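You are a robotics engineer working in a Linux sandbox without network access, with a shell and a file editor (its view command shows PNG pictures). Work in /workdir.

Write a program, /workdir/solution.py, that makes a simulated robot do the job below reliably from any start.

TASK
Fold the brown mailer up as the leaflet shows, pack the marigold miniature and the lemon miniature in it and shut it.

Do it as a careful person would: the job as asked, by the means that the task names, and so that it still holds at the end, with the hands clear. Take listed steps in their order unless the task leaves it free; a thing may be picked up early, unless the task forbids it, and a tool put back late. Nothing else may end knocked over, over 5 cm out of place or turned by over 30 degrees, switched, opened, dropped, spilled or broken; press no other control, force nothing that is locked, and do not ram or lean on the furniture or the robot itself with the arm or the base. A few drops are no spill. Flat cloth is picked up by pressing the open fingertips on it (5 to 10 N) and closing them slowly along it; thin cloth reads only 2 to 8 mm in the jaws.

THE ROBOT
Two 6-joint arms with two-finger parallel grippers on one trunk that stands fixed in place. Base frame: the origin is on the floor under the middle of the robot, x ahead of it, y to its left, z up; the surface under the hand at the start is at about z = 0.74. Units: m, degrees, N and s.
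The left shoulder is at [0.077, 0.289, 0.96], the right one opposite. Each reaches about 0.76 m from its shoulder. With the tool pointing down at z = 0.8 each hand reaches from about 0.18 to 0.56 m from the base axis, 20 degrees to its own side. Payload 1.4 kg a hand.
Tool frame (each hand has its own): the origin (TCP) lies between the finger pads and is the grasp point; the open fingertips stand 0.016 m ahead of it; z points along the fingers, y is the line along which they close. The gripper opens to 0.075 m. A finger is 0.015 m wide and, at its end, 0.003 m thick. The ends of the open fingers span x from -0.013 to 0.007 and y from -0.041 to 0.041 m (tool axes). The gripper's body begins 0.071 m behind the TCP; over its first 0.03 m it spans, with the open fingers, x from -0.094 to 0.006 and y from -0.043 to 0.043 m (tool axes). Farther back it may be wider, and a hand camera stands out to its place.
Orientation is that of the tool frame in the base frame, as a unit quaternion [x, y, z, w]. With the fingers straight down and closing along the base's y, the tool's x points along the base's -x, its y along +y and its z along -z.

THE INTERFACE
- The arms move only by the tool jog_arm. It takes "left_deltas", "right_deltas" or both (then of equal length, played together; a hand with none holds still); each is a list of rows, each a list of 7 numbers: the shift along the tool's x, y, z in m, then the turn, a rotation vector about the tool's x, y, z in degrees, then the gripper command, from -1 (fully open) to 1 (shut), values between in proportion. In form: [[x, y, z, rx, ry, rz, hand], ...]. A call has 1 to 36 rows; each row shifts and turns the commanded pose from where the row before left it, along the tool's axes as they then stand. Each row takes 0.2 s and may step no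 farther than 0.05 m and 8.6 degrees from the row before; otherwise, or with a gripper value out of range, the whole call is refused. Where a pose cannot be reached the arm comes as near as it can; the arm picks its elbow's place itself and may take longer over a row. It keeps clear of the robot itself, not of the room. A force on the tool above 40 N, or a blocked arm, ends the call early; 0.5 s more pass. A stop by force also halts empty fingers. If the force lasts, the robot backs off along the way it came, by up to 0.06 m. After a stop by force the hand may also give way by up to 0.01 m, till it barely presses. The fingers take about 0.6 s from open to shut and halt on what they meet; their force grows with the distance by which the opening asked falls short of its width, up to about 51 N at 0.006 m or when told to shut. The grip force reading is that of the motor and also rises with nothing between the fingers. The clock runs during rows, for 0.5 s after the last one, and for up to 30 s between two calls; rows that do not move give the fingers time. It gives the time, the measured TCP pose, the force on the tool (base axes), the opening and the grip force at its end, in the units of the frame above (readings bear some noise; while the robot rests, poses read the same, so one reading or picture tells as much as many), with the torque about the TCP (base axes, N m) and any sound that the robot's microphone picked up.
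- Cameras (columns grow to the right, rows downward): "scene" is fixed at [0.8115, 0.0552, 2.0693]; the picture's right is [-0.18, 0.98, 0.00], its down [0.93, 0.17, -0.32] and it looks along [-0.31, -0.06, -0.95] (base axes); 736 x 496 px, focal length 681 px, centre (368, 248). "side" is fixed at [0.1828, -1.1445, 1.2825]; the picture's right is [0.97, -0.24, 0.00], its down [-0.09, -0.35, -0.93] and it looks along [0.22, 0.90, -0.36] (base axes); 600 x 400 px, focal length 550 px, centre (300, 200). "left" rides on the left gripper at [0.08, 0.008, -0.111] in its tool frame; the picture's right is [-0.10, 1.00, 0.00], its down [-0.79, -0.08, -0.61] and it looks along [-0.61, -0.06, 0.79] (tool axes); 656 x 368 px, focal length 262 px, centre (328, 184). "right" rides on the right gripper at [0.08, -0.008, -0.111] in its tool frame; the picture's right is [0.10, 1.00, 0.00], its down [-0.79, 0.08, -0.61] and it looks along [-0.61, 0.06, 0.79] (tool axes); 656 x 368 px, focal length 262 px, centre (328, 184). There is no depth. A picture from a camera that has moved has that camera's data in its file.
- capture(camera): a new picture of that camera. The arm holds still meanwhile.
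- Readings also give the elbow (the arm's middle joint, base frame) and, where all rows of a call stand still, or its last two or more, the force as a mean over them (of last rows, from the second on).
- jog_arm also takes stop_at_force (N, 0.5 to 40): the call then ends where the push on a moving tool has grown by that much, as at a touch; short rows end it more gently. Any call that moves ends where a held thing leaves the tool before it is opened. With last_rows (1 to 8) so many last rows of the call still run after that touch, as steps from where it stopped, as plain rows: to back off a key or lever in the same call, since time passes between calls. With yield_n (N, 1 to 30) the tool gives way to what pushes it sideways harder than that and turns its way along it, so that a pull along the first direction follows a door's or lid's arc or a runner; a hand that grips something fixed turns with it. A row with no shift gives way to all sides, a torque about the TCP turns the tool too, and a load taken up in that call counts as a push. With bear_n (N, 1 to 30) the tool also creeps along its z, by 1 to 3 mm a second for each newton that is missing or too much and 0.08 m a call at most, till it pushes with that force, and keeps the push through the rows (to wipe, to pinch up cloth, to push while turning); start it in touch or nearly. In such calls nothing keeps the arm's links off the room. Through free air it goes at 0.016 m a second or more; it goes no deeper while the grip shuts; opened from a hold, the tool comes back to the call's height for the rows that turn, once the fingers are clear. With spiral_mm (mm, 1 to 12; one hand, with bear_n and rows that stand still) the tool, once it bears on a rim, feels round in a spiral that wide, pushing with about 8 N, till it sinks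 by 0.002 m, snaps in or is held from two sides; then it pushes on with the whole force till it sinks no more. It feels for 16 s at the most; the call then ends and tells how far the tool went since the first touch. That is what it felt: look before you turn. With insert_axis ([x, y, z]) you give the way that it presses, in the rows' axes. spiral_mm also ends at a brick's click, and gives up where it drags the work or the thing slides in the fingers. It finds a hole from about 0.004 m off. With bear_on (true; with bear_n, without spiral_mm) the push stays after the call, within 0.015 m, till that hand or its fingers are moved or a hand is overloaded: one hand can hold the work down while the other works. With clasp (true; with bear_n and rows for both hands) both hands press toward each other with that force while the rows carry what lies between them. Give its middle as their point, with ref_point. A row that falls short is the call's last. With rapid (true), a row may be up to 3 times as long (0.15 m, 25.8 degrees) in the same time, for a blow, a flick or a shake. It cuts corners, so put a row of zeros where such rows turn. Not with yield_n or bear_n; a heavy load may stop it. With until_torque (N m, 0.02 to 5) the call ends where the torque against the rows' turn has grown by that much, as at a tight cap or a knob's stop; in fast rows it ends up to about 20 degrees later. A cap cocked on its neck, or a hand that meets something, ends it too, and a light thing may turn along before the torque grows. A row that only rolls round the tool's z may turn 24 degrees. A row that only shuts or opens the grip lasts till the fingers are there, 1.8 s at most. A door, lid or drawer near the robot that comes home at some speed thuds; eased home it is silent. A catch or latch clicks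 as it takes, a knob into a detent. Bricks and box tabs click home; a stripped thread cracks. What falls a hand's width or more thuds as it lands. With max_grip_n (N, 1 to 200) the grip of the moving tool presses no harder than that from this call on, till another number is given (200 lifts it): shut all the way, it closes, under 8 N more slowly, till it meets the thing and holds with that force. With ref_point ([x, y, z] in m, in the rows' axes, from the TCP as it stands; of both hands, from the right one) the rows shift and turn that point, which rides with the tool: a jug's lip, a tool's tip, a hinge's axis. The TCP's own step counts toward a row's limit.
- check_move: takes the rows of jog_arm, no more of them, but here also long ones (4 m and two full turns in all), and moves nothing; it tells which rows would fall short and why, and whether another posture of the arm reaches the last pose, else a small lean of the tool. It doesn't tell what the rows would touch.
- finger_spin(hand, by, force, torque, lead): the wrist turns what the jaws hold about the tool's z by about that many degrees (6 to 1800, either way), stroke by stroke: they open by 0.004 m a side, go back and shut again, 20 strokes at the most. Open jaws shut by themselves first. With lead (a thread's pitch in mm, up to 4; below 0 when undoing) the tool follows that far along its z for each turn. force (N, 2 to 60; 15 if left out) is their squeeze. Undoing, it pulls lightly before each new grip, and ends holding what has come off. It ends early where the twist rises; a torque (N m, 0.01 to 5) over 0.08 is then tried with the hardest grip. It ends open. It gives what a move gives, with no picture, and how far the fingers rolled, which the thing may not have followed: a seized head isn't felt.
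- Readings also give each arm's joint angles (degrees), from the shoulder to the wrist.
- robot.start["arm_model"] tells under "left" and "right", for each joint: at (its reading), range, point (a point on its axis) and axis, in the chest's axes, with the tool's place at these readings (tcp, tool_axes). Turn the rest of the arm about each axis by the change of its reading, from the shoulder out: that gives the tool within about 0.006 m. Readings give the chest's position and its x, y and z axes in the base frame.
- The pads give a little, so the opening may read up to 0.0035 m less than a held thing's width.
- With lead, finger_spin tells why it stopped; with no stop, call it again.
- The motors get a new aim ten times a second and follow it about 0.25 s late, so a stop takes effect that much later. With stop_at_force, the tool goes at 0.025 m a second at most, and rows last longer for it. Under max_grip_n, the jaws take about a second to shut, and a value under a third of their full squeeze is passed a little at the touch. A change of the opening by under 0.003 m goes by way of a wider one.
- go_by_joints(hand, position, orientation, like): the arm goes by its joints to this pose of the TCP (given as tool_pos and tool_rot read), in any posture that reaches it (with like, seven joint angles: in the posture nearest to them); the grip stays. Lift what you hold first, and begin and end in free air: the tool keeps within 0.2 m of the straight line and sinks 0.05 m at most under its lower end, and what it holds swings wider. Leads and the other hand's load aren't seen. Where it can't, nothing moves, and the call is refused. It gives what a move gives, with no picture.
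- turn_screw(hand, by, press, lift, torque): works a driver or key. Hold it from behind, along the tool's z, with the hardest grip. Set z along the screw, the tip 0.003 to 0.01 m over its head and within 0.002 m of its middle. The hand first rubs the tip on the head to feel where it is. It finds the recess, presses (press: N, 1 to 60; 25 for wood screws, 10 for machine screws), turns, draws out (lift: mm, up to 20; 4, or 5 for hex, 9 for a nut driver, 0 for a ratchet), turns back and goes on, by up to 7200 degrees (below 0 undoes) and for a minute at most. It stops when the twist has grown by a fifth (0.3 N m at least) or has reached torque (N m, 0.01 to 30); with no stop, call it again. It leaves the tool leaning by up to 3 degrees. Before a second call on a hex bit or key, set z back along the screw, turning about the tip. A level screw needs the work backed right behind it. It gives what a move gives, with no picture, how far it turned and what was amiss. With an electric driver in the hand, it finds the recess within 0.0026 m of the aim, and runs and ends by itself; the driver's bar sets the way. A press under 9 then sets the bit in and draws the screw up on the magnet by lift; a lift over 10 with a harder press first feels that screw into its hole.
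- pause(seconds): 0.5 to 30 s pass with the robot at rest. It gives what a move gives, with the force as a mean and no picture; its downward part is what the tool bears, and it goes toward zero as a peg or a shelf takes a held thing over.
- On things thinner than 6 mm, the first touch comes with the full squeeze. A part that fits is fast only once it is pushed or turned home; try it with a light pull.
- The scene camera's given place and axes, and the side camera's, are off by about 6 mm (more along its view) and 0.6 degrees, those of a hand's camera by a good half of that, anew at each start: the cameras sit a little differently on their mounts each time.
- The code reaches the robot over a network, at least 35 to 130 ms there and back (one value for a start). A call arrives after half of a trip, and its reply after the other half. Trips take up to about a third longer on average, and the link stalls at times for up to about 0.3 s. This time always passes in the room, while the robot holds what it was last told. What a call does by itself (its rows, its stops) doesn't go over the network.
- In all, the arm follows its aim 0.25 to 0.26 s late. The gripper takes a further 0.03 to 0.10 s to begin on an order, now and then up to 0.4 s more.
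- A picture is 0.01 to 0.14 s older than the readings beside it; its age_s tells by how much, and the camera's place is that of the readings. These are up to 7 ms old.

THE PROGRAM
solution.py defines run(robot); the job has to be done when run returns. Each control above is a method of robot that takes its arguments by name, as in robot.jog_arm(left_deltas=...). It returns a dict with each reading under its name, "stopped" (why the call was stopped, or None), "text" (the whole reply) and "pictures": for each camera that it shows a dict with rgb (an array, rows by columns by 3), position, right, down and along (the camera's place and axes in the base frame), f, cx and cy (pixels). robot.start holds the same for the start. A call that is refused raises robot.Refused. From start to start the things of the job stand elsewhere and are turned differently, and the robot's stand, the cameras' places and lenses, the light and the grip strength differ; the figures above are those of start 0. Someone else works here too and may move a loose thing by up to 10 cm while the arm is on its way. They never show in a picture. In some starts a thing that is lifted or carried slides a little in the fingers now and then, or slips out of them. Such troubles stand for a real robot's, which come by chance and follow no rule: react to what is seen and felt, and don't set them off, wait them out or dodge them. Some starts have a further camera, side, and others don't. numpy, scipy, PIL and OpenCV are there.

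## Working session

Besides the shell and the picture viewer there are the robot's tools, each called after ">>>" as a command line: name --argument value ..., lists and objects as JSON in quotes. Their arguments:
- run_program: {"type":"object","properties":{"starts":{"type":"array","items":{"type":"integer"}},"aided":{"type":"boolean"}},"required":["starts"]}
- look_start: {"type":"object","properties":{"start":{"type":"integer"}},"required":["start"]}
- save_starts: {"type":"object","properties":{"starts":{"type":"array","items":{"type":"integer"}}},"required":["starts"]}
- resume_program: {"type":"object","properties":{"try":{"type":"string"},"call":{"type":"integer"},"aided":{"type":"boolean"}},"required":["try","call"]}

Start 0 reads:
time: 0.0
left_tool_pos: [0.3169, 0.1096, 0.9522]
left_tool_rot: [0.004, 1.0, -0.001, 0.005]
left_ft_force: [-1.7, 0.1, 0.0]
left_wrist_torque: [0.0, -0.03, 0.01]
left_opening: 0.075
left_grasp_force: 0.1
left_joint angles: [32.4, 18.3, 0.0, 89.5, 71.8, 90.2, 31.9]
left_elbow: [0.1469, 0.245, 1.2111]
right_tool_pos: [0.2558, -0.0961, 1.019]
right_tool_rot: [-0.005, 1.0, 0.005, 0.002]
right_ft_force: [-0.1, -0.2, -0.4]
right_wrist_torque: [-0.02, 0.0, -0.03]
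right_opening: 0.075
right_grasp_force: 0.0
right_joint angles: [40.3, 9.5, 0.0, 85.3, 84.6, 89.6, 39.7]
right_elbow: [0.1089, -0.2591, 1.2201]
chest position: [0.0, -0.0001, 0.9601]
chest axes: [[1.0, -0.0004, 0.0], [0.0004, 1.0, 0.0], [0.0, 0.0, 1.0]]
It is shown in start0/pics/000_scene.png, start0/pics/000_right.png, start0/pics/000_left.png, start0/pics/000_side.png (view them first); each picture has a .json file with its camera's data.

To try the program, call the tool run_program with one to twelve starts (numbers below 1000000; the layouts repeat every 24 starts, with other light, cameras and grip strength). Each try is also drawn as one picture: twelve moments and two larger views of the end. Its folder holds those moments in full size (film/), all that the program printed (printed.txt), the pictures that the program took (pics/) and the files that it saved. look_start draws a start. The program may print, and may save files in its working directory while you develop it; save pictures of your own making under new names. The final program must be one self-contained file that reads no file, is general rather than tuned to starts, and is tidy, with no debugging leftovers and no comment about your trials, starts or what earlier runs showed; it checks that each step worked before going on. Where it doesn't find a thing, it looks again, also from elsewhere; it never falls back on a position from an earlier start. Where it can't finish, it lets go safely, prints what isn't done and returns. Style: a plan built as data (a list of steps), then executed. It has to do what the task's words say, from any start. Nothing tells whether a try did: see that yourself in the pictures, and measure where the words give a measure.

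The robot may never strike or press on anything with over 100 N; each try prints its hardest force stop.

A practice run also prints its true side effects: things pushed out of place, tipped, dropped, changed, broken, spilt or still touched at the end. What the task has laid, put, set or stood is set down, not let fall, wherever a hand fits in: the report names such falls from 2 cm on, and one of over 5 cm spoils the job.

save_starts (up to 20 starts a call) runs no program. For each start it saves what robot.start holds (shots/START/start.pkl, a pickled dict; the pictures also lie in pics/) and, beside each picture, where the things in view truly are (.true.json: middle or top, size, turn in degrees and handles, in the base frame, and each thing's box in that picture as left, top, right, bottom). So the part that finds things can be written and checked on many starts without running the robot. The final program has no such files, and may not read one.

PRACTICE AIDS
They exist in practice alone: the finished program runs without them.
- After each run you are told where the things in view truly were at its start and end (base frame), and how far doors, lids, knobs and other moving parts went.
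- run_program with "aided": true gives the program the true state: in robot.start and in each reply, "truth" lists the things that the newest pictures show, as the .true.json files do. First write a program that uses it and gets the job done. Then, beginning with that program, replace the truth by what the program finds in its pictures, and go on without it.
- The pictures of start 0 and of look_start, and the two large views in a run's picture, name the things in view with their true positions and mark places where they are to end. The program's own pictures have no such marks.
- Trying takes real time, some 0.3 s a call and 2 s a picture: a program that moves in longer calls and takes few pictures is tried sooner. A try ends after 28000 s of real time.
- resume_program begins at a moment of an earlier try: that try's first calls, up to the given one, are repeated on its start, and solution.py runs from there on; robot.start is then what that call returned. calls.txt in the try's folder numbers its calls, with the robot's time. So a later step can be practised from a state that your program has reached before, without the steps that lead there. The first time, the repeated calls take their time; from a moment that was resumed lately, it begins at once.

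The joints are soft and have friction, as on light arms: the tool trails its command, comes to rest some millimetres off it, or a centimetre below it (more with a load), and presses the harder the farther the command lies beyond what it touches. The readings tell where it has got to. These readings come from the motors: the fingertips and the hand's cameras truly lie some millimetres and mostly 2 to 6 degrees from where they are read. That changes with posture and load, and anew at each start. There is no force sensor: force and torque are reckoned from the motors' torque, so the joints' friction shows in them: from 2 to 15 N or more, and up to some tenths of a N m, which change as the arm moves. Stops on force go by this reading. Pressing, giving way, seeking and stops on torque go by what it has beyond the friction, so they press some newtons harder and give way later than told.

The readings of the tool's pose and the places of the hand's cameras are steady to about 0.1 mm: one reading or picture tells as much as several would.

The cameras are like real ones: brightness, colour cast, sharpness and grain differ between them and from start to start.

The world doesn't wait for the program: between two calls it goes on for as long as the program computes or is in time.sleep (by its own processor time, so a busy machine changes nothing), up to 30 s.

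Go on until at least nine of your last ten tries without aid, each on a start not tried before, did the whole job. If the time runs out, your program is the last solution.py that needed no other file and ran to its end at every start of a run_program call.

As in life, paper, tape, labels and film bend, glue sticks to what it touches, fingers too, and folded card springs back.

```bash
cd /workdir; ls -laR . | head -50; for f in start0/pics/*.json; do echo $f; cat $f; echo; done; nproc; free -g; python3 -V; pip list 2>/dev/null
```

```text
.:
total 16
drwxr-xr-x  4 agent agent 4096 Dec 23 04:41 .
drwxr-xr-x 22 root  root  4096 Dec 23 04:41 ..
drwxr-xr-x  2 agent agent 4096 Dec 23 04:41 pics
drwxr-xr-x  3 agent agent 4096 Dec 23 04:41 start0

./pics:
total 8
drwxr-xr-x 2 agent agent 4096 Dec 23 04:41 .
drwxr-xr-x 4 agent agent 4096 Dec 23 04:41 ..

./start0:
total 12
drwxr-xr-x 3 agent agent 4096 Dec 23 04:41 .
drwxr-xr-x 4 agent agent 4096 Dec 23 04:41 ..
drwxr-xr-x 2 agent agent 4096 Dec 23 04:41 pics

./start0/pics:
total 1560
drwxr-xr-x 2 agent agent   4096 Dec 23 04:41 .
drwxr-xr-x 3 agent agent   4096 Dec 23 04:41 ..
-rw-r--r-- 1 agent agent    199 Jan  1  1970 000_left.json
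-rw-r--r-- 1 agent agent 330379 Jan  1  1970 000_left.png
-rw-r--r-- 1 agent agent    198 Jan  1  1970 000_right.json
-rw-r--r-- 1 agent agent 340343 Jan  1  1970 000_right.png
-rw-r--r-- 1 agent agent    197 Jan  1  1970 000_scene.json
-rw-r--r-- 1 agent agent 575752 Jan  1  1970 000_scene.png
-rw-r--r-- 1 agent agent    198 Jan  1  1970 000_side.json
-rw-r--r-- 1 agent agent 315422 Jan  1  1970 000_side.png
start0/pics/000_left.json
{"position": [0.2356, 0.1171, 1.0626], "right": [0.1061, 0.9944, -0.0019], "down": [0.7801, -0.082, 0.6203], "along": [0.6166, -0.0673, -0.7844], "f": 262.4, "cx": 328.0, "cy": 184.0, "age_s": 0.019}
start0/pics/000_right.json
{"position": [0.175, -0.1047, 1.1302], "right": [-0.1085, 0.9941, 0.0095], "down": [0.7836, 0.0796, 0.6162], "along": [0.6118, 0.0743, -0.7876], "f": 262.4, "cx": 328.0, "cy": 184.0, "age_s": 0.043}
start0/pics/000_scene.json
{"position": [0.8115, 0.0552, 2.0693], "right": [-0.1798, 0.9837, 0.0], "down": [0.9326, 0.1705, -0.3183], "along": [-0.3131, -0.0572, -0.948], "f": 681.4, "cx": 368.0, "cy": 248.0, "age_s": 0.028}
start0/pics/000_side.json
{"position": [0.1828, -1.1445, 1.2825], "right": [0.9709, -0.2393, 0.0], "down": [-0.087, -0.3532, -0.9315], "along": [0.2229, 0.9044, -0.3638], "f": 549.5, "cx": 300.0, "cy": 200.0, "age_s": 0.024}
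2
               total        used        free      shared  buff/cache   available
Mem:               3           0           3           0           0           3
Swap:              0           0           0
Python 3.13.15
```

View /workdir/start0/pics/000_scene.png

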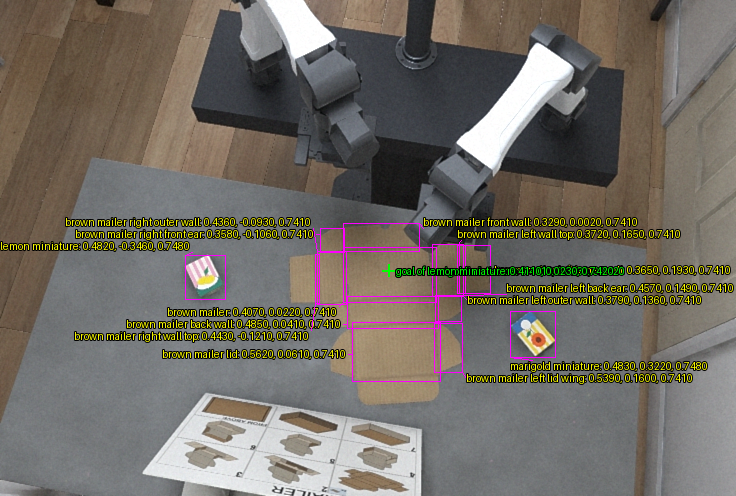

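View /workdir/start0/pics/000_right.png

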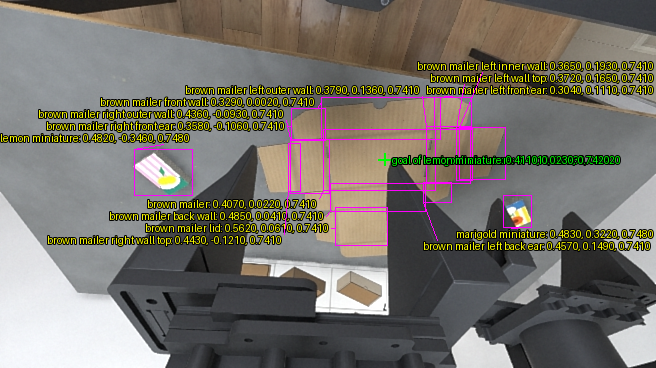

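View /workdir/start0/pics/000_left.png

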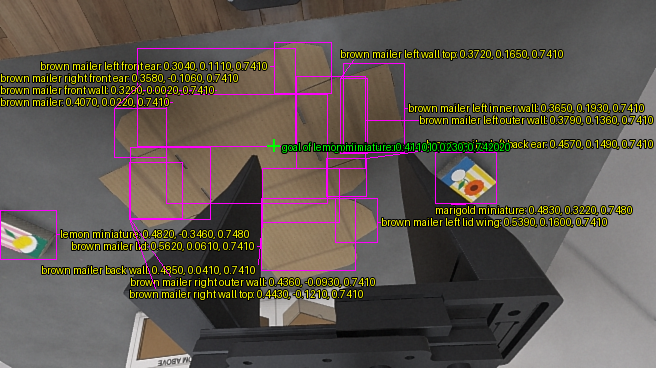

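View /workdir/start0/pics/000_side.png

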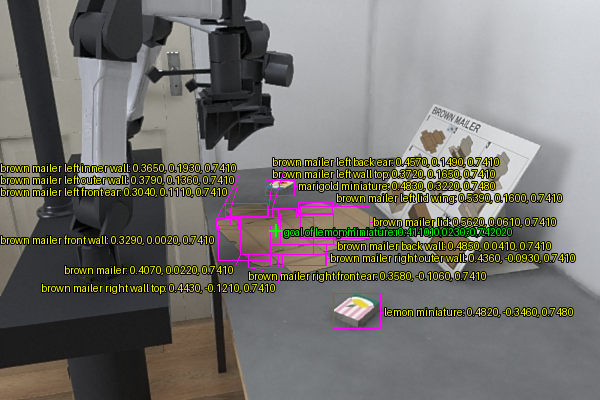

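>>> save_starts --starts '[0,1,2,3,4,5,6,7,8,9,10,11]'

```text
shots/0: start.pkl, pics/000_scene.true.json, pics/000_right.true.json, pics/000_left.true.json, pics/000_side.true.json
shots/1: start.pkl, pics/000_scene.true.json, pics/000_right.true.json, pics/000_left.true.json, pics/000_side.true.json
shots/2: start.pkl, pics/000_scene.true.json, pics/000_right.true.json, pics/000_left.true.json, pics/000_side.true.json
shots/3: start.pkl, pics/000_scene.true.json, pics/000_right.true.json, pics/000_left.true.json, pics/000_side.true.json
shots/4: start.pkl, pics/000_scene.true.json, pics/000_right.true.json, pics/000_left.true.json, pics/000_side.true.json
shots/5: start.pkl, pics/000_scene.true.json, pics/000_right.true.json, pics/000_left.true.json, pics/000_side.true.json
shots/6: start.pkl, pics/000_scene.true.json, pics/000_right.true.json, pics/000_left.true.json, pics/000_side.true.json
shots/7: start.pkl, pics/000_scene.true.json, pics/000_right.true.json, pics/000_left.true.json, pics/000_side.true.json
shots/8: start.pkl, pics/000_scene.true.json, pics/000_right.true.json, pics/000_left.true.json, pics/000_side.true.json
shots/9: start.pkl, pics/000_scene.true.json, pics/000_right.true.json, pics/000_left.true.json, pics/000_side.true.json
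shots/10: start.pkl, pics/000_scene.true.json, pics/000_right.true.json, pics/000_left.true.json, pics/000_side.true.json
shots/11: start.pkl, pics/000_scene.true.json, pics/000_right.true.json, pics/000_left.true.json, pics/000_side.true.json
```

>>> save_starts --starts '[12,13,14,15,16,17,18,19,20,21,22,23]'

```text
shots/12: start.pkl, pics/000_scene.true.json, pics/000_right.true.json, pics/000_left.true.json, pics/000_side.true.json
shots/13: start.pkl, pics/000_scene.true.json, pics/000_right.true.json, pics/000_left.true.json, pics/000_side.true.json
shots/14: start.pkl, pics/000_scene.true.json, pics/000_right.true.json, pics/000_left.true.json, pics/000_side.true.json
shots/15: start.pkl, pics/000_scene.true.json, pics/000_right.true.json, pics/000_left.true.json, pics/000_side.true.json
shots/16: start.pkl, pics/000_scene.true.json, pics/000_right.true.json, pics/000_left.true.json, pics/000_side.true.json
shots/17: start.pkl, pics/000_scene.true.json, pics/000_right.true.json, pics/000_left.true.json, pics/000_side.true.json
shots/18: start.pkl, pics/000_scene.true.json, pics/000_right.true.json, pics/000_left.true.json, pics/000_side.true.json
shots/19: start.pkl, pics/000_scene.true.json, pics/000_right.true.json, pics/000_left.true.json, pics/000_side.true.json
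shots/20: start.pkl, pics/000_scene.true.json, pics/000_right.true.json, pics/000_left.true.json, pics/000_side.true.json
shots/21: start.pkl, pics/000_scene.true.json, pics/000_right.true.json, pics/000_left.true.json, pics/000_side.true.json
shots/22: start.pkl, pics/000_scene.true.json, pics/000_right.true.json, pics/000_left.true.json, pics/000_side.true.json
shots/23: start.pkl, pics/000_scene.true.json, pics/000_right.true.json, pics/000_left.true.json, pics/000_side.true.json
```

```bash
cd /workdir; ls -R shots/0; cat shots/0/pics/000_scene.true.json; echo; python3 -c "
import pickle
d=pickle.load(open('shots/0/start.pkl','rb'))
for k,v in d.items():
    if k=='pictures':
        for c,p in v.items(): print(c,{a:(b if a!='rgb' else b.shape) for a,b in p.items()})
    else: print(k,':',v)
"; python3 -c "import cv2,scipy,numpy;print(cv2.__version__,scipy.__version__,numpy.__version__)"; python3 -c "import matplotlib" ; python3 -c "import mujoco"
```

```text
shots/0:
pics
start.pkl

shots/0/pics:
000_left.json
000_left.png
000_left.true.json
000_right.json
000_right.png
000_right.true.json
000_scene.json
000_scene.png
000_scene.true.json
000_side.json
000_side.png
000_side.true.json
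{"time_s": 0.0, "things": [{"name": "brown mailer", "centre": [0.407, 0.022, 0.741], "size": [0.181, 0.107, 0.002], "yaw": -76.0, "tilt": 0, "foot_top_z": [0.74, 0.742], "box": [343, 247, 436, 302]}, {"name": "marigold miniature", "centre": [0.483, 0.322, 0.748], "size": [0.052, 0.074, 0.016], "yaw": -43.0, "tilt": 0, "foot_top_z": [0.74, 0.756], "box": [510, 311, 555, 357]}, {"name": "brown mailer inside", "top": [0.411, 0.023, 0.742], "size": [0.142, 0.081], "yaw": -76.0}, {"name": "lemon miniature", "centre": [0.482, -0.346, 0.748], "size": [0.052, 0.074, 0.016], "yaw": 129.0, "tilt": 0, "foot_top_z": [0.74, 0.756], "box": [185, 255, 225, 299]}, {"name": "brown mailer left front ear", "centre": [0.304, 0.111, 0.741], "handles": [[0.303, 0.13, 0.741]], "moves": "turns", "axis": [0.97, 0.24, 0.0], "pivot": [0.307, 0.088, 0.741], "now": -0.0, "shut_open": [90.0, 0.0]}, {"name": "brown mailer left outer wall", "centre": [0.379, 0.136, 0.741], "moves": "turns", "axis": [0.97, 0.24, 0.0], "pivot": [0.385, 0.11, 0.741], "now": -0.0, "shut_open": [90.0, 0.0], "box": [432, 244, 463, 296]}, {"name": "brown mailer left wall top", "centre": [0.372, 0.165, 0.741], "moves": "turns", "axis": [0.97, 0.24, 0.0], "pivot": [0.372, 0.162, 0.741], "now": 0.0, "shut_open": [90.0, 0.0], "box": [457, 245, 465, 293]}, {"name": "brown mailer left inner wall", "centre": [0.365, 0.193, 0.741], "handles": [[0.36, 0.211, 0.741]], "moves": "turns", "axis": [0.97, 0.24, 0.0], "pivot": [0.371, 0.167, 0.741], "now": 0.0, "shut_open": [90.0, 0.0], "box": [459, 245, 490, 293]}, {"name": "brown mailer front wall", "centre": [0.329, 0.002, 0.741], "moves": "turns", "axis": [-0.24, 0.97, 0.0], "pivot": [0.355, 0.009, 0.741], "now": 0.0, "shut_open": [90.0, 0.0], "box": [343, 223, 419, 251]}, {"name": "brown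 mailer left back ear", "centre": [0.457, 0.149, 0.741], "handles": [[0.449, 0.166, 0.741]], "moves": "turns", "axis": [0.97, 0.24, 0.0], "pivot": [0.464, 0.127, 0.741], "now": 0.0, "shut_open": [90.0, 0.0], "box": [435, 295, 461, 321]}, {"name": "brown mailer back wall", "centre": [0.485, 0.041, 0.741], "moves": "turns", "axis": [0.24, -0.97, 0.0], "pivot": [0.459, 0.035, 0.741], "now": -0.0, "shut_open": [90.0, 0.0], "box": [347, 296, 438, 328]}, {"name": "brown mailer right front ear", "centre": [0.358, -0.106, 0.741], "handles": [[0.366, -0.122, 0.741]], "moves": "turns", "axis": [-0.97, -0.24, 0.0], "pivot": [0.35, -0.084, 0.741], "now": -0.0, "shut_open": [90.0, 0.0], "box": [320, 228, 344, 252]}, {"name": "brown mailer left lid wing", "centre": [0.539, 0.16, 0.741], "handles": [[0.546, 0.181, 0.741]], "moves": "turns", "axis": [0.97, 0.24, 0.0], "pivot": [0.542, 0.14, 0.741], "now": 0.0, "shut_open": [90.0, 0.0], "box": [434, 323, 462, 372]}, {"name": "brown mailer right outer wall", "centre": [0.436, -0.093, 0.741], "moves": "turns", "axis": [-0.97, -0.24, 0.0], "pivot": [0.429, -0.066, 0.741], "now": -0.0, "shut_open": [90.0, 0.0], "box": [317, 251, 346, 304]}, {"name": "brown mailer lid", "centre": [0.562, 0.061, 0.741], "moves": "turns", "axis": [0.24, -0.97, 0.0], "pivot": [0.512, 0.048, 0.741], "now": -0.0, "shut_open": [90.0, 0.0], "box": [352, 322, 440, 381]}, {"name": "brown mailer right wall top", "centre": [0.443, -0.121, 0.741], "moves": "turns", "axis": [-0.97, -0.24, 0.0], "pivot": [0.442, -0.119, 0.741], "now": 0.0, "shut_open": [90.0, 0.0], "box": [315, 254, 319, 303]}]}
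stopped : None
text : time: 0.0
left_tool_pos: [0.3169, 0.1096, 0.9522]
left_tool_rot: [0.004, 1.0, -0.001, 0.005]
left_ft_force: [-1.7, 0.1, 0.0]
left_wrist_torque: [0.0, -0.03, 0.01]
left_opening: 0.075
left_grasp_force: 0.1
left_joint angles: [32.4, 18.3, 0.0, 89.5, 71.8, 90.2, 31.9]
left_elbow: [0.1469, 0.245, 1.2111]
right_tool_pos: [0.2558, -0.0961, 1.019]
right_tool_rot: [-0.005, 1.0, 0.005, 0.002]
right_ft_force: [-0.1, -0.2, -0.4]
right_wrist_torque: [-0.02, 0.0, -0.03]
right_opening: 0.075
right_grasp_force: 0.0
right_joint angles: [40.3, 9.5, 0.0, 85.3, 84.6, 89.6, 39.7]
right_elbow: [0.1089, -0.2591, 1.2201]
chest position: [0.0, -0.0001, 0.9601]
chest axes: [[1.0, -0.0004, 0.0], [0.0004, 1.0, 0.0], [0.0, 0.0, 1.0]]
time : 0.0
left_tool_pos : [0.3169, 0.1096, 0.9522]
left_tool_rot : [0.004, 1.0, -0.001, 0.005]
left_ft_force : [-1.7, 0.1, 0.0]
left_wrist_torque : [0.0, -0.03, 0.01]
left_opening : 0.075
left_grasp_force : 0.1
left_joint angles : [32.4, 18.3, 0.0, 89.5, 71.8, 90.2, 31.9]
left_elbow : [0.1469, 0.245, 1.2111]
right_tool_pos : [0.2558, -0.0961, 1.019]
right_tool_rot : [-0.005, 1.0, 0.005, 0.002]
right_ft_force : [-0.1, -0.2, -0.4]
right_wrist_torque : [-0.02, 0.0, -0.03]
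right_opening : 0.075
right_grasp_force : 0.0
right_joint angles : [40.3, 9.5, 0.0, 85.3, 84.6, 89.6, 39.7]
right_elbow : [0.1089, -0.2591, 1.2201]
chest position : [0.0, -0.0001, 0.9601]
chest axes : [[1.0, -0.0004, 0.0], [0.0004, 1.0, 0.0], [0.0, 0.0, 1.0]]
scene {'position': array([0.8115, 0.0552, 2.0693]), 'right': array([-0.1798,  0.9837,  0.    ]), 'down': array([ 0.9326,  0.1705, -0.3183]), 'along': array([-0.3131, -0.0572, -0.948 ]), 'f': 681.4, 'cx': 368.0, 'cy': 248.0, 'age_s': 0.028, 'rgb': (496, 736, 3)}
right {'position': array([ 0.175 , -0.1047,  1.1302]), 'right': array([-0.1085,  0.9941,  0.0095]), 'down': array([0.7836, 0.0796, 0.6162]), 'along': array([ 0.6118,  0.0743, -0.7876]), 'f': 262.4, 'cx': 328.0, 'cy': 184.0, 'age_s': 0.043, 'rgb': (368, 656, 3)}
left {'position': array([0.2356, 0.1171, 1.0626]), 'right': array([ 0.1061,  0.9944, -0.0019]), 'down': array([ 0.7801, -0.082 ,  0.6203]), 'along': array([ 0.6166, -0.0673, -0.7844]), 'f': 262.4, 'cx': 328.0, 'cy': 184.0, 'age_s': 0.019, 'rgb': (368, 656, 3)}
side {'position': array([ 0.1828, -1.1445,  1.2825]), 'right': array([ 0.9709, -0.2393,  0.    ]), 'down': array([-0.087 , -0.3532, -0.9315]), 'along': array([ 0.2229,  0.9044, -0.3638]), 'f': 549.5, 'cx': 300.0, 'cy': 200.0, 'age_s': 0.024, 'rgb': (400, 600, 3)}
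arm_model : {'left': {'at': [32.43, 18.29, 0.0, 89.49, 71.76, 90.18, 31.9], 'range': [[-148.0, 173.0], [-88.0, 118.0], [0.0, 0.0], [2.0, 175.0], [-88.0, 88.0], [2.0, 178.0], [-118.0, 118.0]], 'point': [[0.06, 0.3, -0.0409], [0.0769, 0.2893, 0.0], [0.0769, 0.2893, 0.0], [0.1468, 0.2448, 0.2507], [0.3592, 0.1099, 0.233], [0.393, 0.0884, 0.1593], [0.36, 0.1095, 0.1237]], 'axis': [[0.0, 0.0, -1.0], [0.5363, 0.844, 0.0], [0.0, 0.0, 0.0], [0.5363, 0.844, 0.0], [0.5363, 0.844, 0.0], [0.844, -0.5363, 0.008], [-0.0085, 0.0016, 1.0]], 'slides': [False, False, False, False, False, False, False], 'tcp': [0.3171, 0.1097, -0.0077], 'tool_axes': [[-0.9999, 0.0092, -0.0085], [0.0092, 1.0, -0.0015], [0.0085, -0.0016, -1.0]]}, 'right': {'at': [40.26, 9.54, 0.0, 85.3, 84.62, 89.6, 39.67], 'range': [[-148.0, 173.0], [-88.0, 118.0], [0.0, 0.0], [2.0, 175.0], [-88.0, 88.0], [2.0, 178.0], [-118.0, 118.0]], 'point': [[0.06, -0.3, -0.0409], [0.0752, -0.2871, 0.0], [0.0752, -0.2871, 0.0], [0.1086, -0.2588, 0.2603], [0.2988, -0.0977, 0.2995], [0.3295, -0.0718, 0.2258], [0.2994, -0.0969, 0.1902]], 'axis': [[0.0, 0.0, 1.0], [-0.6463, 0.7631, 0.0], [0.0, 0.0, 0.0], [-0.6463, 0.7631, 0.0], [-0.6463, 0.7631, 0.0], [-0.7631, -0.6463, -0.0094], [0.0027, 0.0113, -0.9999]], 'slides': [False, False, False, False, False, False, False], 'tcp': [0.2558, -0.0959, 0.0591], 'tool_axes': [[-0.9999, -0.0103, -0.0028], [-0.0104, 0.9999, 0.0113], [0.0027, 0.0113, -0.9999]]}}
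4.12.0 1.16.1 2.3.5Traceback (most recent call last):
  File "<string>", line 1, in <module>
    import matplotlib
ModuleNotFoundError: No module named 'matplotlib'
```

```bash
cd /workdir; python3 -c "import mujoco; print(mujoco.__version__)"; python3 -c "
import importlib.metadata as m
print(sorted((d.metadata['Name'],d.version) for d in m.distributions()))"; cat > /workdir/survey.py <<'E'
import json,glob,pickle,numpy as np
for s in range(24):
    th={}
    for f in glob.glob(f'shots/{s}/pics/*.true.json'):
        for t in json.load(open(f))['things']: th.setdefault(t['name'],t)
    d=pickle.load(open(f'shots/{s}/start.pkl','rb'))
    print(s,list(d['pictures']),d['chest position'],d['left_tool_pos'],d['right_tool_pos'])
    for n,t in th.items():
        if 'moves' not in t: print('    ',n,t.get('centre',t.get('top')),t.get('size'),t.get('yaw'))
E
python3 survey.py
```

```text
3.10.0
[('PyOpenGL', '3.1.10'), ('absl-py', '2.2.2'), ('etils', '1.12.0'), ('fsspec', '2024.12.0'), ('glfw', '2.10.0'), ('importlib_resources', '6.4.4'), ('mujoco', '3.10.0'), ('numpy', '2.3.5'), ('opencv-python-headless', '4.12.0.88'), ('pillow', '12.3.0'), ('scipy', '1.16.1'), ('typing_extensions', '4.15.0'), ('zipp', '3.21.0')]
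0 ['scene', 'right', 'left', 'side'] [0.0, -0.0001, 0.9601] [0.3169, 0.1096, 0.9522] [0.2558, -0.0961, 1.019]
     brown mailer [0.407, 0.022, 0.741] [0.181, 0.107, 0.002] -76.0
     marigold miniature [0.483, 0.322, 0.748] [0.052, 0.074, 0.016] -43.0
     brown mailer inside [0.411, 0.023, 0.742] [0.142, 0.081] -76.0
     lemon miniature [0.482, -0.346, 0.748] [0.052, 0.074, 0.016] 129.0
1 ['scene', 'right', 'left', 'side'] [-0.0001, 0.0001, 0.9599] [0.3238, 0.091, 0.9533] [0.3085, -0.1316, 0.9929]
     brown mailer [0.503, -0.051, 0.741] [0.181, 0.107, 0.002] -53.0
     marigold miniature [0.434, 0.288, 0.748] [0.052, 0.074, 0.016] 136.0
     brown mailer inside [0.506, -0.048, 0.742] [0.142, 0.081] -53.0
     lemon miniature [0.513, -0.344, 0.748] [0.052, 0.074, 0.016] -2.0
2 ['scene', 'right', 'left', 'side'] [-0.0, -0.0, 0.96] [0.2835, 0.1767, 0.9992] [0.2797, -0.4298, 0.9928]
     brown mailer [0.476, 0.084, 0.741] [0.181, 0.107, 0.002] -109.0
     marigold miniature [0.52, 0.394, 0.748] [0.052, 0.074, 0.016] 122.0
     brown mailer inside [0.48, 0.083, 0.742] [0.142, 0.081] -109.0
     lemon miniature [0.527, -0.284, 0.748] [0.052, 0.074, 0.016] -139.0
3 ['scene', 'right', 'left', 'side'] [-0.0001, 0.0001, 0.9601] [0.2996, 0.1472, 0.9824] [0.3349, -0.5146, 0.9524]
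     brown mailer [0.482, -0.013, 0.741] [0.181, 0.107, 0.002] 46.0
     marigold miniature [0.438, 0.36, 0.748] [0.052, 0.074, 0.016] -165.0
     brown mailer inside [0.479, -0.011, 0.742] [0.142, 0.081] 46.0
     lemon miniature [0.501, -0.237, 0.748] [0.052, 0.074, 0.016] -95.0
4 ['scene', 'right', 'left', 'side'] [-0.0001, -0.0001, 0.96] [0.2986, 0.1495, 1.0064] [0.3177, -0.1045, 0.9535]
     brown mailer [0.454, 0.009, 0.741] [0.181, 0.107, 0.002] -48.0
     marigold miniature [0.494, 0.405, 0.748] [0.052, 0.074, 0.016] 73.0
     brown mailer inside [0.457, 0.012, 0.742] [0.142, 0.081] -48.0
     lemon miniature [0.462, -0.319, 0.748] [0.052, 0.074, 0.016] -31.0
5 ['scene', 'right', 'left', 'side'] [0.0, 0.0001, 0.96] [0.3015, 0.5559, 0.9521] [0.3248, -0.0824, 0.9527]
     brown mailer [0.448, 0.084, 0.741] [0.181, 0.107, 0.002] -106.0
     marigold miniature [0.582, 0.341, 0.748] [0.052, 0.074, 0.016] -8.0
     brown mailer inside [0.452, 0.083, 0.742] [0.142, 0.081] -106.0
     lemon miniature [0.504, -0.31, 0.748] [0.052, 0.074, 0.016] -82.0
6 ['scene', 'right', 'left', 'side'] [0.0, 0.0001, 0.9601] [0.357, 0.1695, 0.9536] [0.3285, -0.5223, 0.9538]
     brown mailer [0.421, 0.023, 0.741] [0.181, 0.107, 0.002] -48.0
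     marigold miniature [0.371, 0.352, 0.748] [0.052, 0.074, 0.016] 119.0
     brown mailer inside [0.424, 0.026, 0.742] [0.142, 0.081] -48.0
     lemon miniature [0.361, -0.411, 0.748] [0.052, 0.074, 0.016] -116.0
7 ['scene', 'right', 'left', 'side'] [-0.0, -0.0001, 0.9599] [0.264, 0.4567, 1.0001] [0.2537, -0.4656, 0.992]
     brown mailer [0.395, -0.053, 0.741] [0.181, 0.107, 0.002] -111.0
     marigold miniature [0.473, 0.331, 0.748] [0.052, 0.074, 0.016] -75.0
     brown mailer inside [0.398, -0.054, 0.742] [0.142, 0.081] -111.0
     lemon miniature [0.493, -0.232, 0.75] [0.052, 0.074, 0.016] 100.0
8 ['scene', 'right', 'left', 'side'] [-0.0, -0.0001, 0.9601] [0.3184, 0.2342, 0.976] [0.2867, -0.4156, 0.9517]
     brown mailer [0.361, 0.083, 0.741] [0.181, 0.107, 0.002] -81.0
     marigold miniature [0.314, 0.395, 0.748] [0.052, 0.074, 0.016] 54.0
     brown mailer inside [0.365, 0.084, 0.742] [0.142, 0.081] -81.0
     lemon miniature [0.48, -0.251, 0.748] [0.052, 0.074, 0.016] -134.0
9 ['scene', 'right', 'left', 'side'] [-0.0001, 0.0002, 0.96] [0.3347, 0.3101, 0.9521] [0.3817, -0.4358, 0.9486]
     brown mailer [0.346, 0.111, 0.741] [0.181, 0.107, 0.002] -70.0
     marigold miniature [0.361, 0.378, 0.748] [0.052, 0.074, 0.016] -159.0
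     brown mailer inside [0.35, 0.113, 0.742] [0.142, 0.081] -70.0
     lemon miniature [0.484, -0.134, 0.748] [0.052, 0.074, 0.016] -76.0
10 ['scene', 'right', 'left', 'side'] [0.0001, 0.0001, 0.96] [0.2865, 0.5702, 0.9535] [0.2859, -0.4252, 0.996]
     brown mailer [0.545, 0.13, 0.741] [0.181, 0.107, 0.002] 33.0
     marigold miniature [0.525, 0.399, 0.748] [0.052, 0.074, 0.016] 131.0
     brown mailer inside [0.543, 0.134, 0.742] [0.142, 0.081] 33.0
     lemon miniature [0.53, -0.328, 0.748] [0.052, 0.074, 0.016] 91.0
11 ['scene', 'right', 'left', 'side'] [-0.0001, -0.0001, 0.9601] [0.2337, 0.49, 1.0101] [0.3243, -0.0795, 0.9528]
     brown mailer [0.461, 0.082, 0.741] [0.181, 0.107, 0.002] -88.0
     marigold miniature [0.535, 0.353, 0.748] [0.052, 0.074, 0.016] -55.0
     brown mailer inside [0.465, 0.082, 0.742] [0.142, 0.081] -88.0
     lemon miniature [0.469, -0.236, 0.748] [0.052, 0.074, 0.016] 50.0
12 ['scene', 'right', 'left', 'side'] [-0.0001, -0.0001, 0.9599] [0.3119, 0.1222, 0.9904] [0.2538, -0.4724, 0.9845]
     brown mailer [0.456, -0.025, 0.741] [0.181, 0.107, 0.002] -99.0
     marigold miniature [0.505, 0.298, 0.748] [0.052, 0.074, 0.016] 61.0
     brown mailer inside [0.46, -0.026, 0.742] [0.142, 0.081] -99.0
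     lemon miniature [0.582, -0.346, 0.748] [0.052, 0.074, 0.016] -21.0
13 ['scene', 'right', 'left', 'side'] [-0.0, 0.0001, 0.9599] [0.3309, 0.2189, 1.005] [0.2676, -0.0526, 1.0088]
     brown mailer [0.488, 0.06, 0.741] [0.181, 0.107, 0.002] -31.0
     marigold miniature [0.413, 0.301, 0.748] [0.052, 0.074, 0.016] -41.0
     brown mailer inside [0.49, 0.063, 0.742] [0.142, 0.081] -31.0
     lemon miniature [0.463, -0.211, 0.748] [0.052, 0.074, 0.016] 159.0
14 ['scene', 'right', 'left', 'side'] [0.0001, 0.0, 0.9599] [0.2203, 0.5058, 1.019] [0.3274, -0.0719, 0.9529]
     brown mailer [0.453, 0.104, 0.741] [0.181, 0.107, 0.002] -116.0
     marigold miniature [0.501, 0.44, 0.748] [0.052, 0.074, 0.016] 69.0
     brown mailer inside [0.457, 0.102, 0.742] [0.142, 0.081] -116.0
     lemon miniature [0.416, -0.217, 0.748] [0.052, 0.074, 0.016] 54.0
15 ['scene', 'right', 'left', 'side'] [0.0002, 0.0, 0.96] [0.2554, 0.5902, 0.9535] [0.2963, -0.4, 0.9515]
     brown mailer [0.448, 0.161, 0.741] [0.181, 0.107, 0.002] -147.0
     marigold miniature [0.417, 0.376, 0.748] [0.052, 0.074, 0.016] -105.0
     brown mailer inside [0.45, 0.157, 0.742] [0.142, 0.081] -147.0
     lemon miniature [0.537, -0.193, 0.748] [0.052, 0.074, 0.016] -67.0
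16 ['scene', 'right', 'left', 'side'] [-0.0001, 0.0, 0.96] [0.3661, 0.2121, 0.9771] [0.2895, -0.4126, 0.9514]
     brown mailer [0.485, 0.084, 0.741] [0.181, 0.107, 0.002] 14.0
     marigold miniature [0.551, 0.456, 0.748] [0.052, 0.074, 0.016] 65.0
     brown mailer inside [0.484, 0.088, 0.742] [0.142, 0.081] 14.0
     lemon miniature [0.546, -0.133, 0.748] [0.052, 0.074, 0.016] -178.0
17 ['scene', 'right', 'left', 'side'] [-0.0, -0.0001, 0.96] [0.2565, 0.0925, 1.0038] [0.235, -0.4936, 1.0197]
     brown mailer [0.464, -0.076, 0.741] [0.181, 0.107, 0.002] -86.0
     marigold miniature [0.479, 0.258, 0.748] [0.052, 0.074, 0.016] 84.0
     brown mailer inside [0.468, -0.076, 0.742] [0.142, 0.081] -86.0
     lemon miniature [0.525, -0.389, 0.748] [0.052, 0.074, 0.016] -166.0
18 ['scene', 'right', 'left', 'side'] [-0.0, 0.0001, 0.9599] [0.2298, 0.4935, 1.0039] [0.2858, -0.4253, 0.9521]
     brown mailer [0.392, 0.077, 0.741] [0.181, 0.107, 0.002] -71.0
     marigold miniature [0.538, 0.343, 0.748] [0.052, 0.074, 0.016] 82.0
     brown mailer inside [0.396, 0.078, 0.742] [0.142, 0.081] -71.0
     lemon miniature [0.5, -0.182, 0.748] [0.052, 0.074, 0.016] -153.0
19 ['scene', 'right', 'left', 'side'] [0.0, 0.0, 0.9602] [0.2361, 0.4853, 1.0157] [0.2793, -0.4322, 0.9954]
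     brown mailer [0.451, 0.051, 0.741] [0.181, 0.107, 0.002] -64.0
     marigold miniature [0.521, 0.352, 0.748] [0.052, 0.074, 0.016] -50.0
     brown mailer inside [0.454, 0.053, 0.742] [0.142, 0.081] -64.0
     lemon miniature [0.446, -0.192, 0.748] [0.052, 0.074, 0.016] 53.0
20 ['scene', 'right', 'left', 'side'] [-0.0001, -0.0001, 0.96] [0.2689, 0.0525, 0.9525] [0.3724, -0.3379, 0.952]
     brown mailer [0.452, -0.129, 0.741] [0.181, 0.107, 0.002] -117.0
     marigold miniature [0.409, 0.238, 0.748] [0.052, 0.074, 0.016] 137.0
     brown mailer inside [0.455, -0.13, 0.742] [0.142, 0.081] -117.0
     lemon miniature [0.486, -0.418, 0.748] [0.052, 0.074, 0.016] -75.0
21 ['scene', 'right', 'left', 'side'] [0.0001, 0.0002, 0.96] [0.2356, 0.4896, 0.989] [0.3262, -0.0763, 0.9524]
     brown mailer [0.49, 0.075, 0.741] [0.181, 0.107, 0.002] -75.0
     marigold miniature [0.44, 0.344, 0.748] [0.052, 0.074, 0.016] 88.0
     brown mailer inside [0.494, 0.076, 0.742] [0.142, 0.081] -75.0
     lemon miniature [0.545, -0.211, 0.748] [0.052, 0.074, 0.016] 178.0
22 ['scene', 'right', 'left', 'side'] [0.0, 0.0002, 0.96] [0.2892, 0.167, 1.0088] [0.2747, -0.4405, 0.953]
     brown mailer [0.543, 0.041, 0.741] [0.181, 0.107, 0.002] 23.0
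     marigold miniature [0.395, 0.348, 0.748] [0.052, 0.074, 0.016] 87.0
     brown mailer inside [0.542, 0.045, 0.742] [0.142, 0.081] 23.0
     lemon miniature [0.508, -0.219, 0.748] [0.052, 0.074, 0.016] -164.0
23 ['scene', 'right', 'left', 'side'] [-0.0, -0.0001, 0.9601] [0.3618, 0.2967, 0.9521] [0.2732, -0.0032, 0.9526]
     brown mailer [0.417, 0.144, 0.741] [0.181, 0.107, 0.002] -116.0
     marigold miniature [0.452, 0.406, 0.748] [0.052, 0.074, 0.016] 17.0
     brown mailer inside [0.42, 0.142, 0.742] [0.142, 0.081] -116.0
     lemon miniature [0.418, -0.204, 0.748] [0.052, 0.074, 0.016] 41.0
```

```bash
cd /workdir; mkdir -p v; python3 -c "
import cv2,numpy as np
for k in range(4):
    ims=[cv2.imread(f'shots/{s}/pics/000_scene.png') for s in range(6*k,6*k+6)]
    print([i.shape for i in ims])
    ims=[cv2.resize(i,(736,496)) for i in ims]
    for j,i in enumerate(ims): cv2.putText(i,str(6*k+j),(10,30),0,1,(0,0,255),2)
    cv2.imwrite(f'v/sc{k}.jpg',np.vstack([np.hstack(ims[i:i+2]) for i in (0,2,4)]))
"
```

```text
[(496, 736, 3), (496, 736, 3), (496, 736, 3), (496, 736, 3), (496, 736, 3), (496, 736, 3)]
[(496, 736, 3), (496, 736, 3), (496, 736, 3), (496, 736, 3), (496, 736, 3), (496, 736, 3)]
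[(496, 736, 3), (496, 736, 3), (496, 736, 3), (496, 736, 3), (496, 736, 3), (496, 736, 3)]
[(496, 736, 3), (496, 736, 3), (496, 736, 3), (496, 736, 3), (496, 736, 3), (496, 736, 3)]
```

View /workdir/v/sc0.jpg

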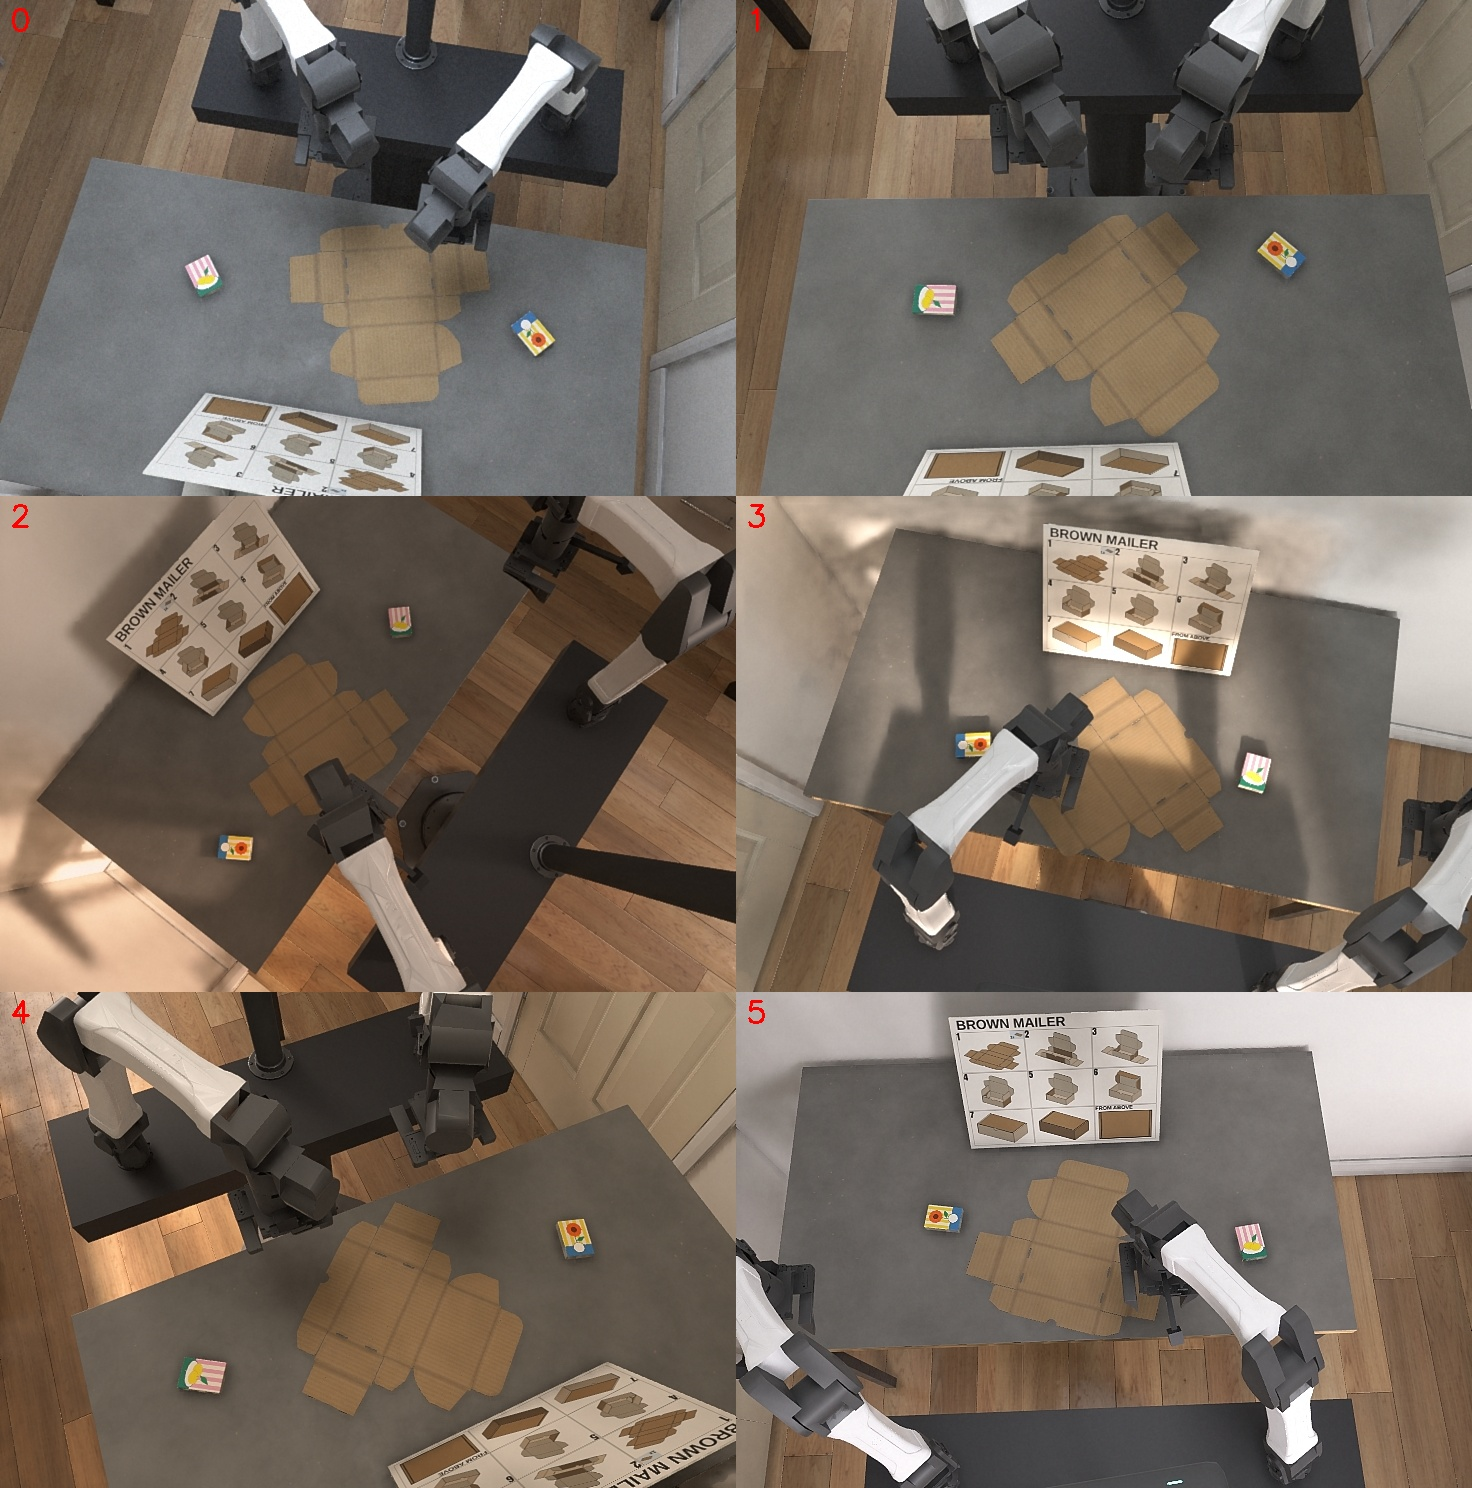

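View /workdir/v/sc2.jpg

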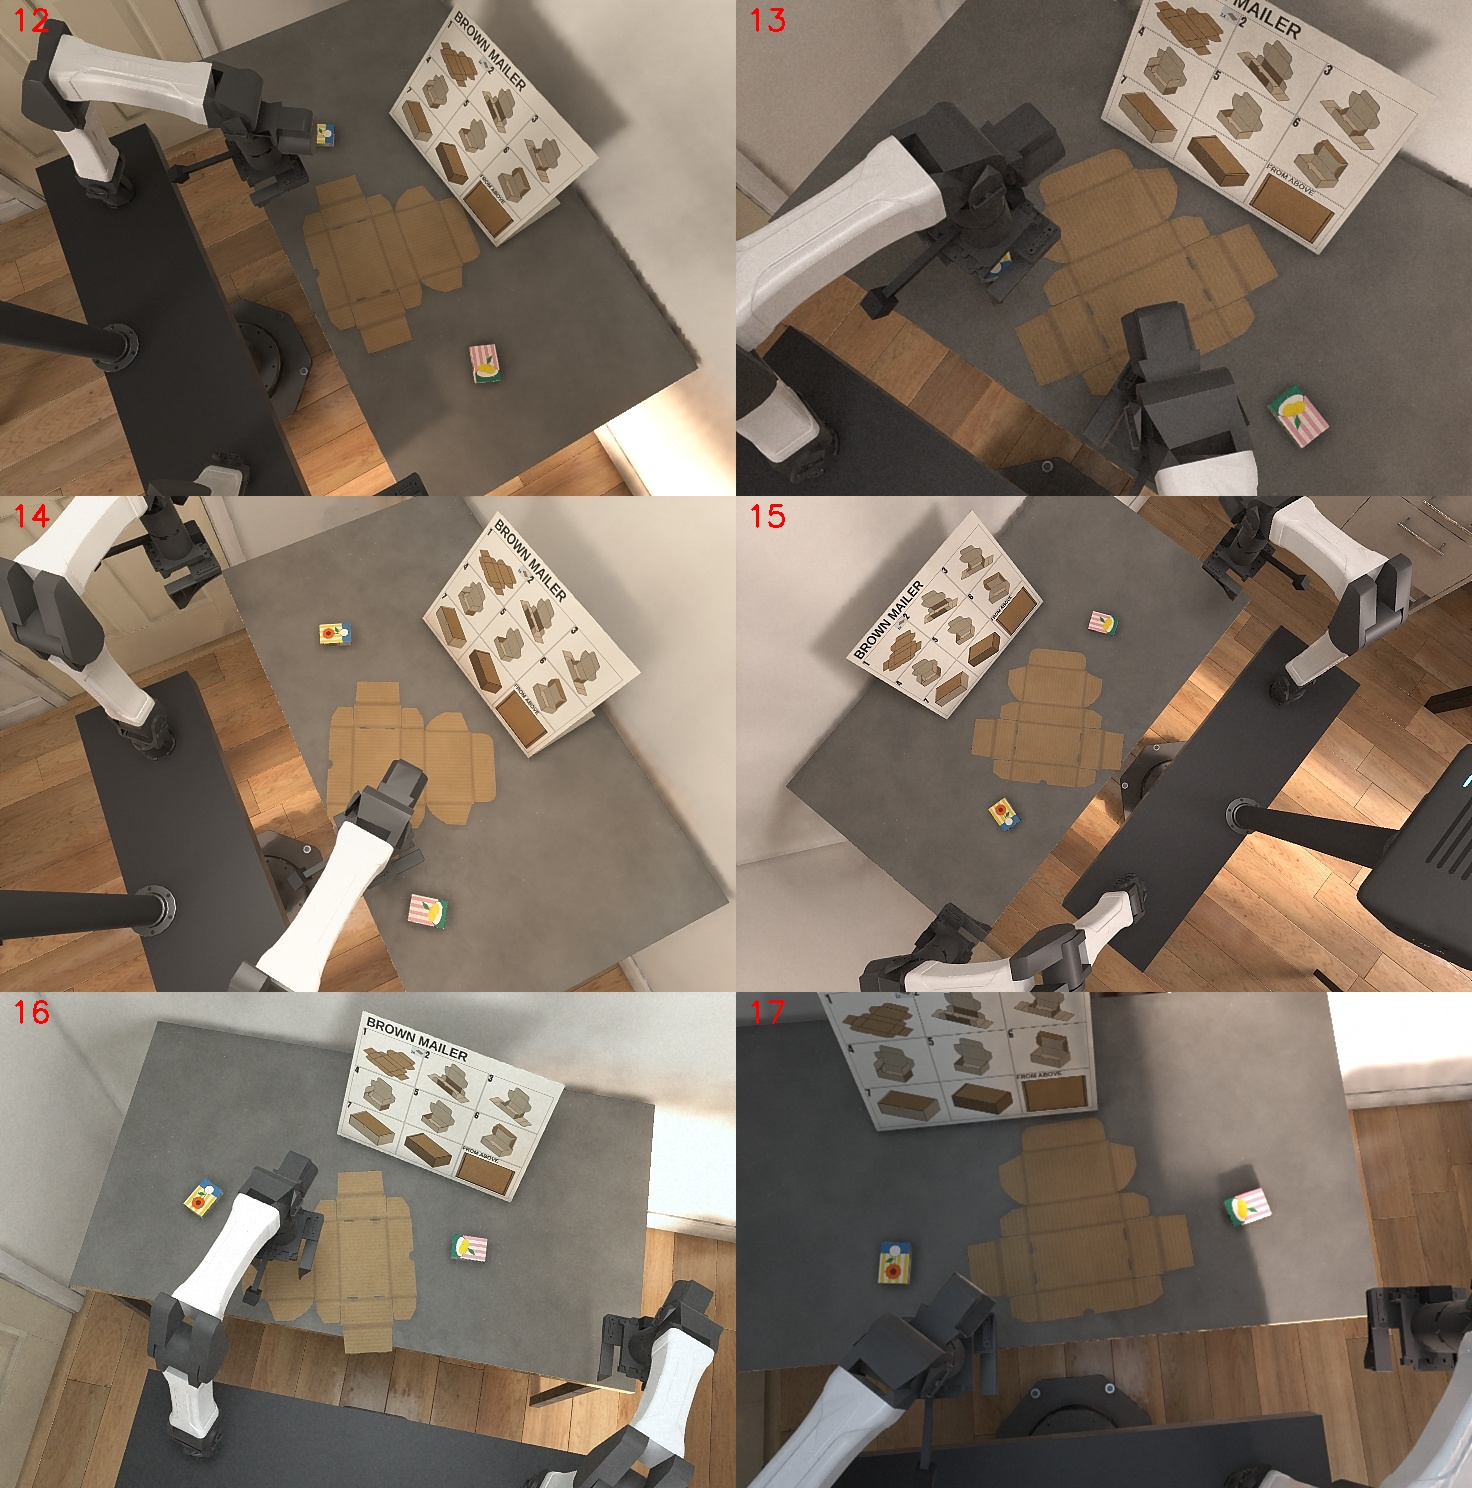

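```bash
cd /workdir; cat > geo.py <<'E'
import json,glob,pickle,numpy as np,collections
acc=collections.defaultdict(list)
for s in range(24):
    th={}
    for f in glob.glob(f'shots/{s}/pics/*.true.json'):
        for t in json.load(open(f))['things']: th.setdefault(t['name'],t)
    m=th['brown mailer']; a=np.radians(m['yaw']); c=np.array(m['centre'])
    R=np.array([[np.cos(a),-np.sin(a),0],[np.sin(a),np.cos(a),0],[0,0,1]])
    for n,t in th.items():
        if 'moves' in t:
            acc[n].append(np.r_[R.T@(np.array(t['centre'])-c)*1000,R.T@(np.array(t['pivot'])-c)*1000,R.T@np.array(t['axis']),R.T@(np.array(t.get('handles',[c])[0])-c)*1000,t['shut_open']])
np.set_printoptions(precision=1,suppress=True,linewidth=200)
for n,v in sorted(acc.items()): print(f'{n[13:]:20s}',len(v),np.mean(v,0), np.std(v,0).max().round(1))
E
python3 geo.py; python3 -c "
import cv2
i=cv2.imread('shots/13/pics/000_scene.png')[0:270,350:700]
cv2.imwrite('v/a.png',cv2.resize(i,None,fx=4,fy=4,interpolation=cv2.INTER_CUBIC))"
```

```text
back wall            19 [ 0.2 80.7  0.   0.1 53.4  0.   1.  -0.   0.   0.   0.   0.  90.   0. ] 0.6
front wall           19 [ -0.1 -80.1   0.   -0.1 -53.5   0.   -1.    0.    0.    0.    0.    0.   90.    0. ] 0.5
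left back ear        17 [-111.5   79.2    0.   -88.2   81.2    0.     0.     1.     0.  -129.7   75.3    0.    90.     0. ] 0.8
left front ear       20 [-111.8  -78.6    0.   -88.6  -80.8    0.     0.     1.     0.  -130.   -74.7    0.    90.     0. ] 0.7
left inner wall      17 [-176.     0.2    0.  -149.6    0.1    0.     0.     1.     0.  -195.     0.2    0.    90.     0. ] 1.0
left lid wing        13 [-102.1  161.8    0.   -82.2  159.2    0.     0.     1.     0.  -120.1  173.1    0.    90.     0. ] 1.1
left outer wall      21 [-117.9    0.2    0.   -90.8    0.2    0.     0.     1.     0.     0.     0.     0.    90.     0. ] 0.7
left wall top        19 [-147.2    0.2    0.  -144.8    0.1    0.     0.     1.     0.     0.     0.     0.    90.     0. ] 0.8
lid                  14 [  0.2 159.8   0.    0.2 107.6   0.    1.   -0.    0.    0.    0.    0.   90.    0. ] 0.8
right back ear       14 [111.6  78.8   0.   88.4  81.    0.   -0.   -1.    0.  129.9  74.8   0.   90.    0. ] 0.9
right front ear      16 [111.7 -78.8   0.   88.3 -81.    0.   -0.   -1.    0.  129.8 -75.3   0.   90.    0. ] 0.8
right inner wall     12 [176.   -0.2   0.  149.5  -0.2   0.   -0.   -1.    0.  195.   -0.3   0.   90.    0. ] 1.1
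right lid wing       10 [102.9 161.3   0.   82.7 158.7   0.   -0.   -1.    0.  120.8 172.4   0.   90.    0. ] 0.9
right outer wall     17 [118.   -0.1   0.   90.8  -0.2   0.   -0.   -1.    0.    0.    0.    0.   90.    0. ] 0.7
right wall top       15 [147.2  -0.2   0.  144.9  -0.2   0.   -0.   -1.    0.    0.    0.    0.   90.    0. ] 0.9
tuck flap            8 [  0.8 236.1   0.    0.4 212.1   0.    1.   -0.    0.    0.6 252.1   0.   90.    0. ] 1.4
```

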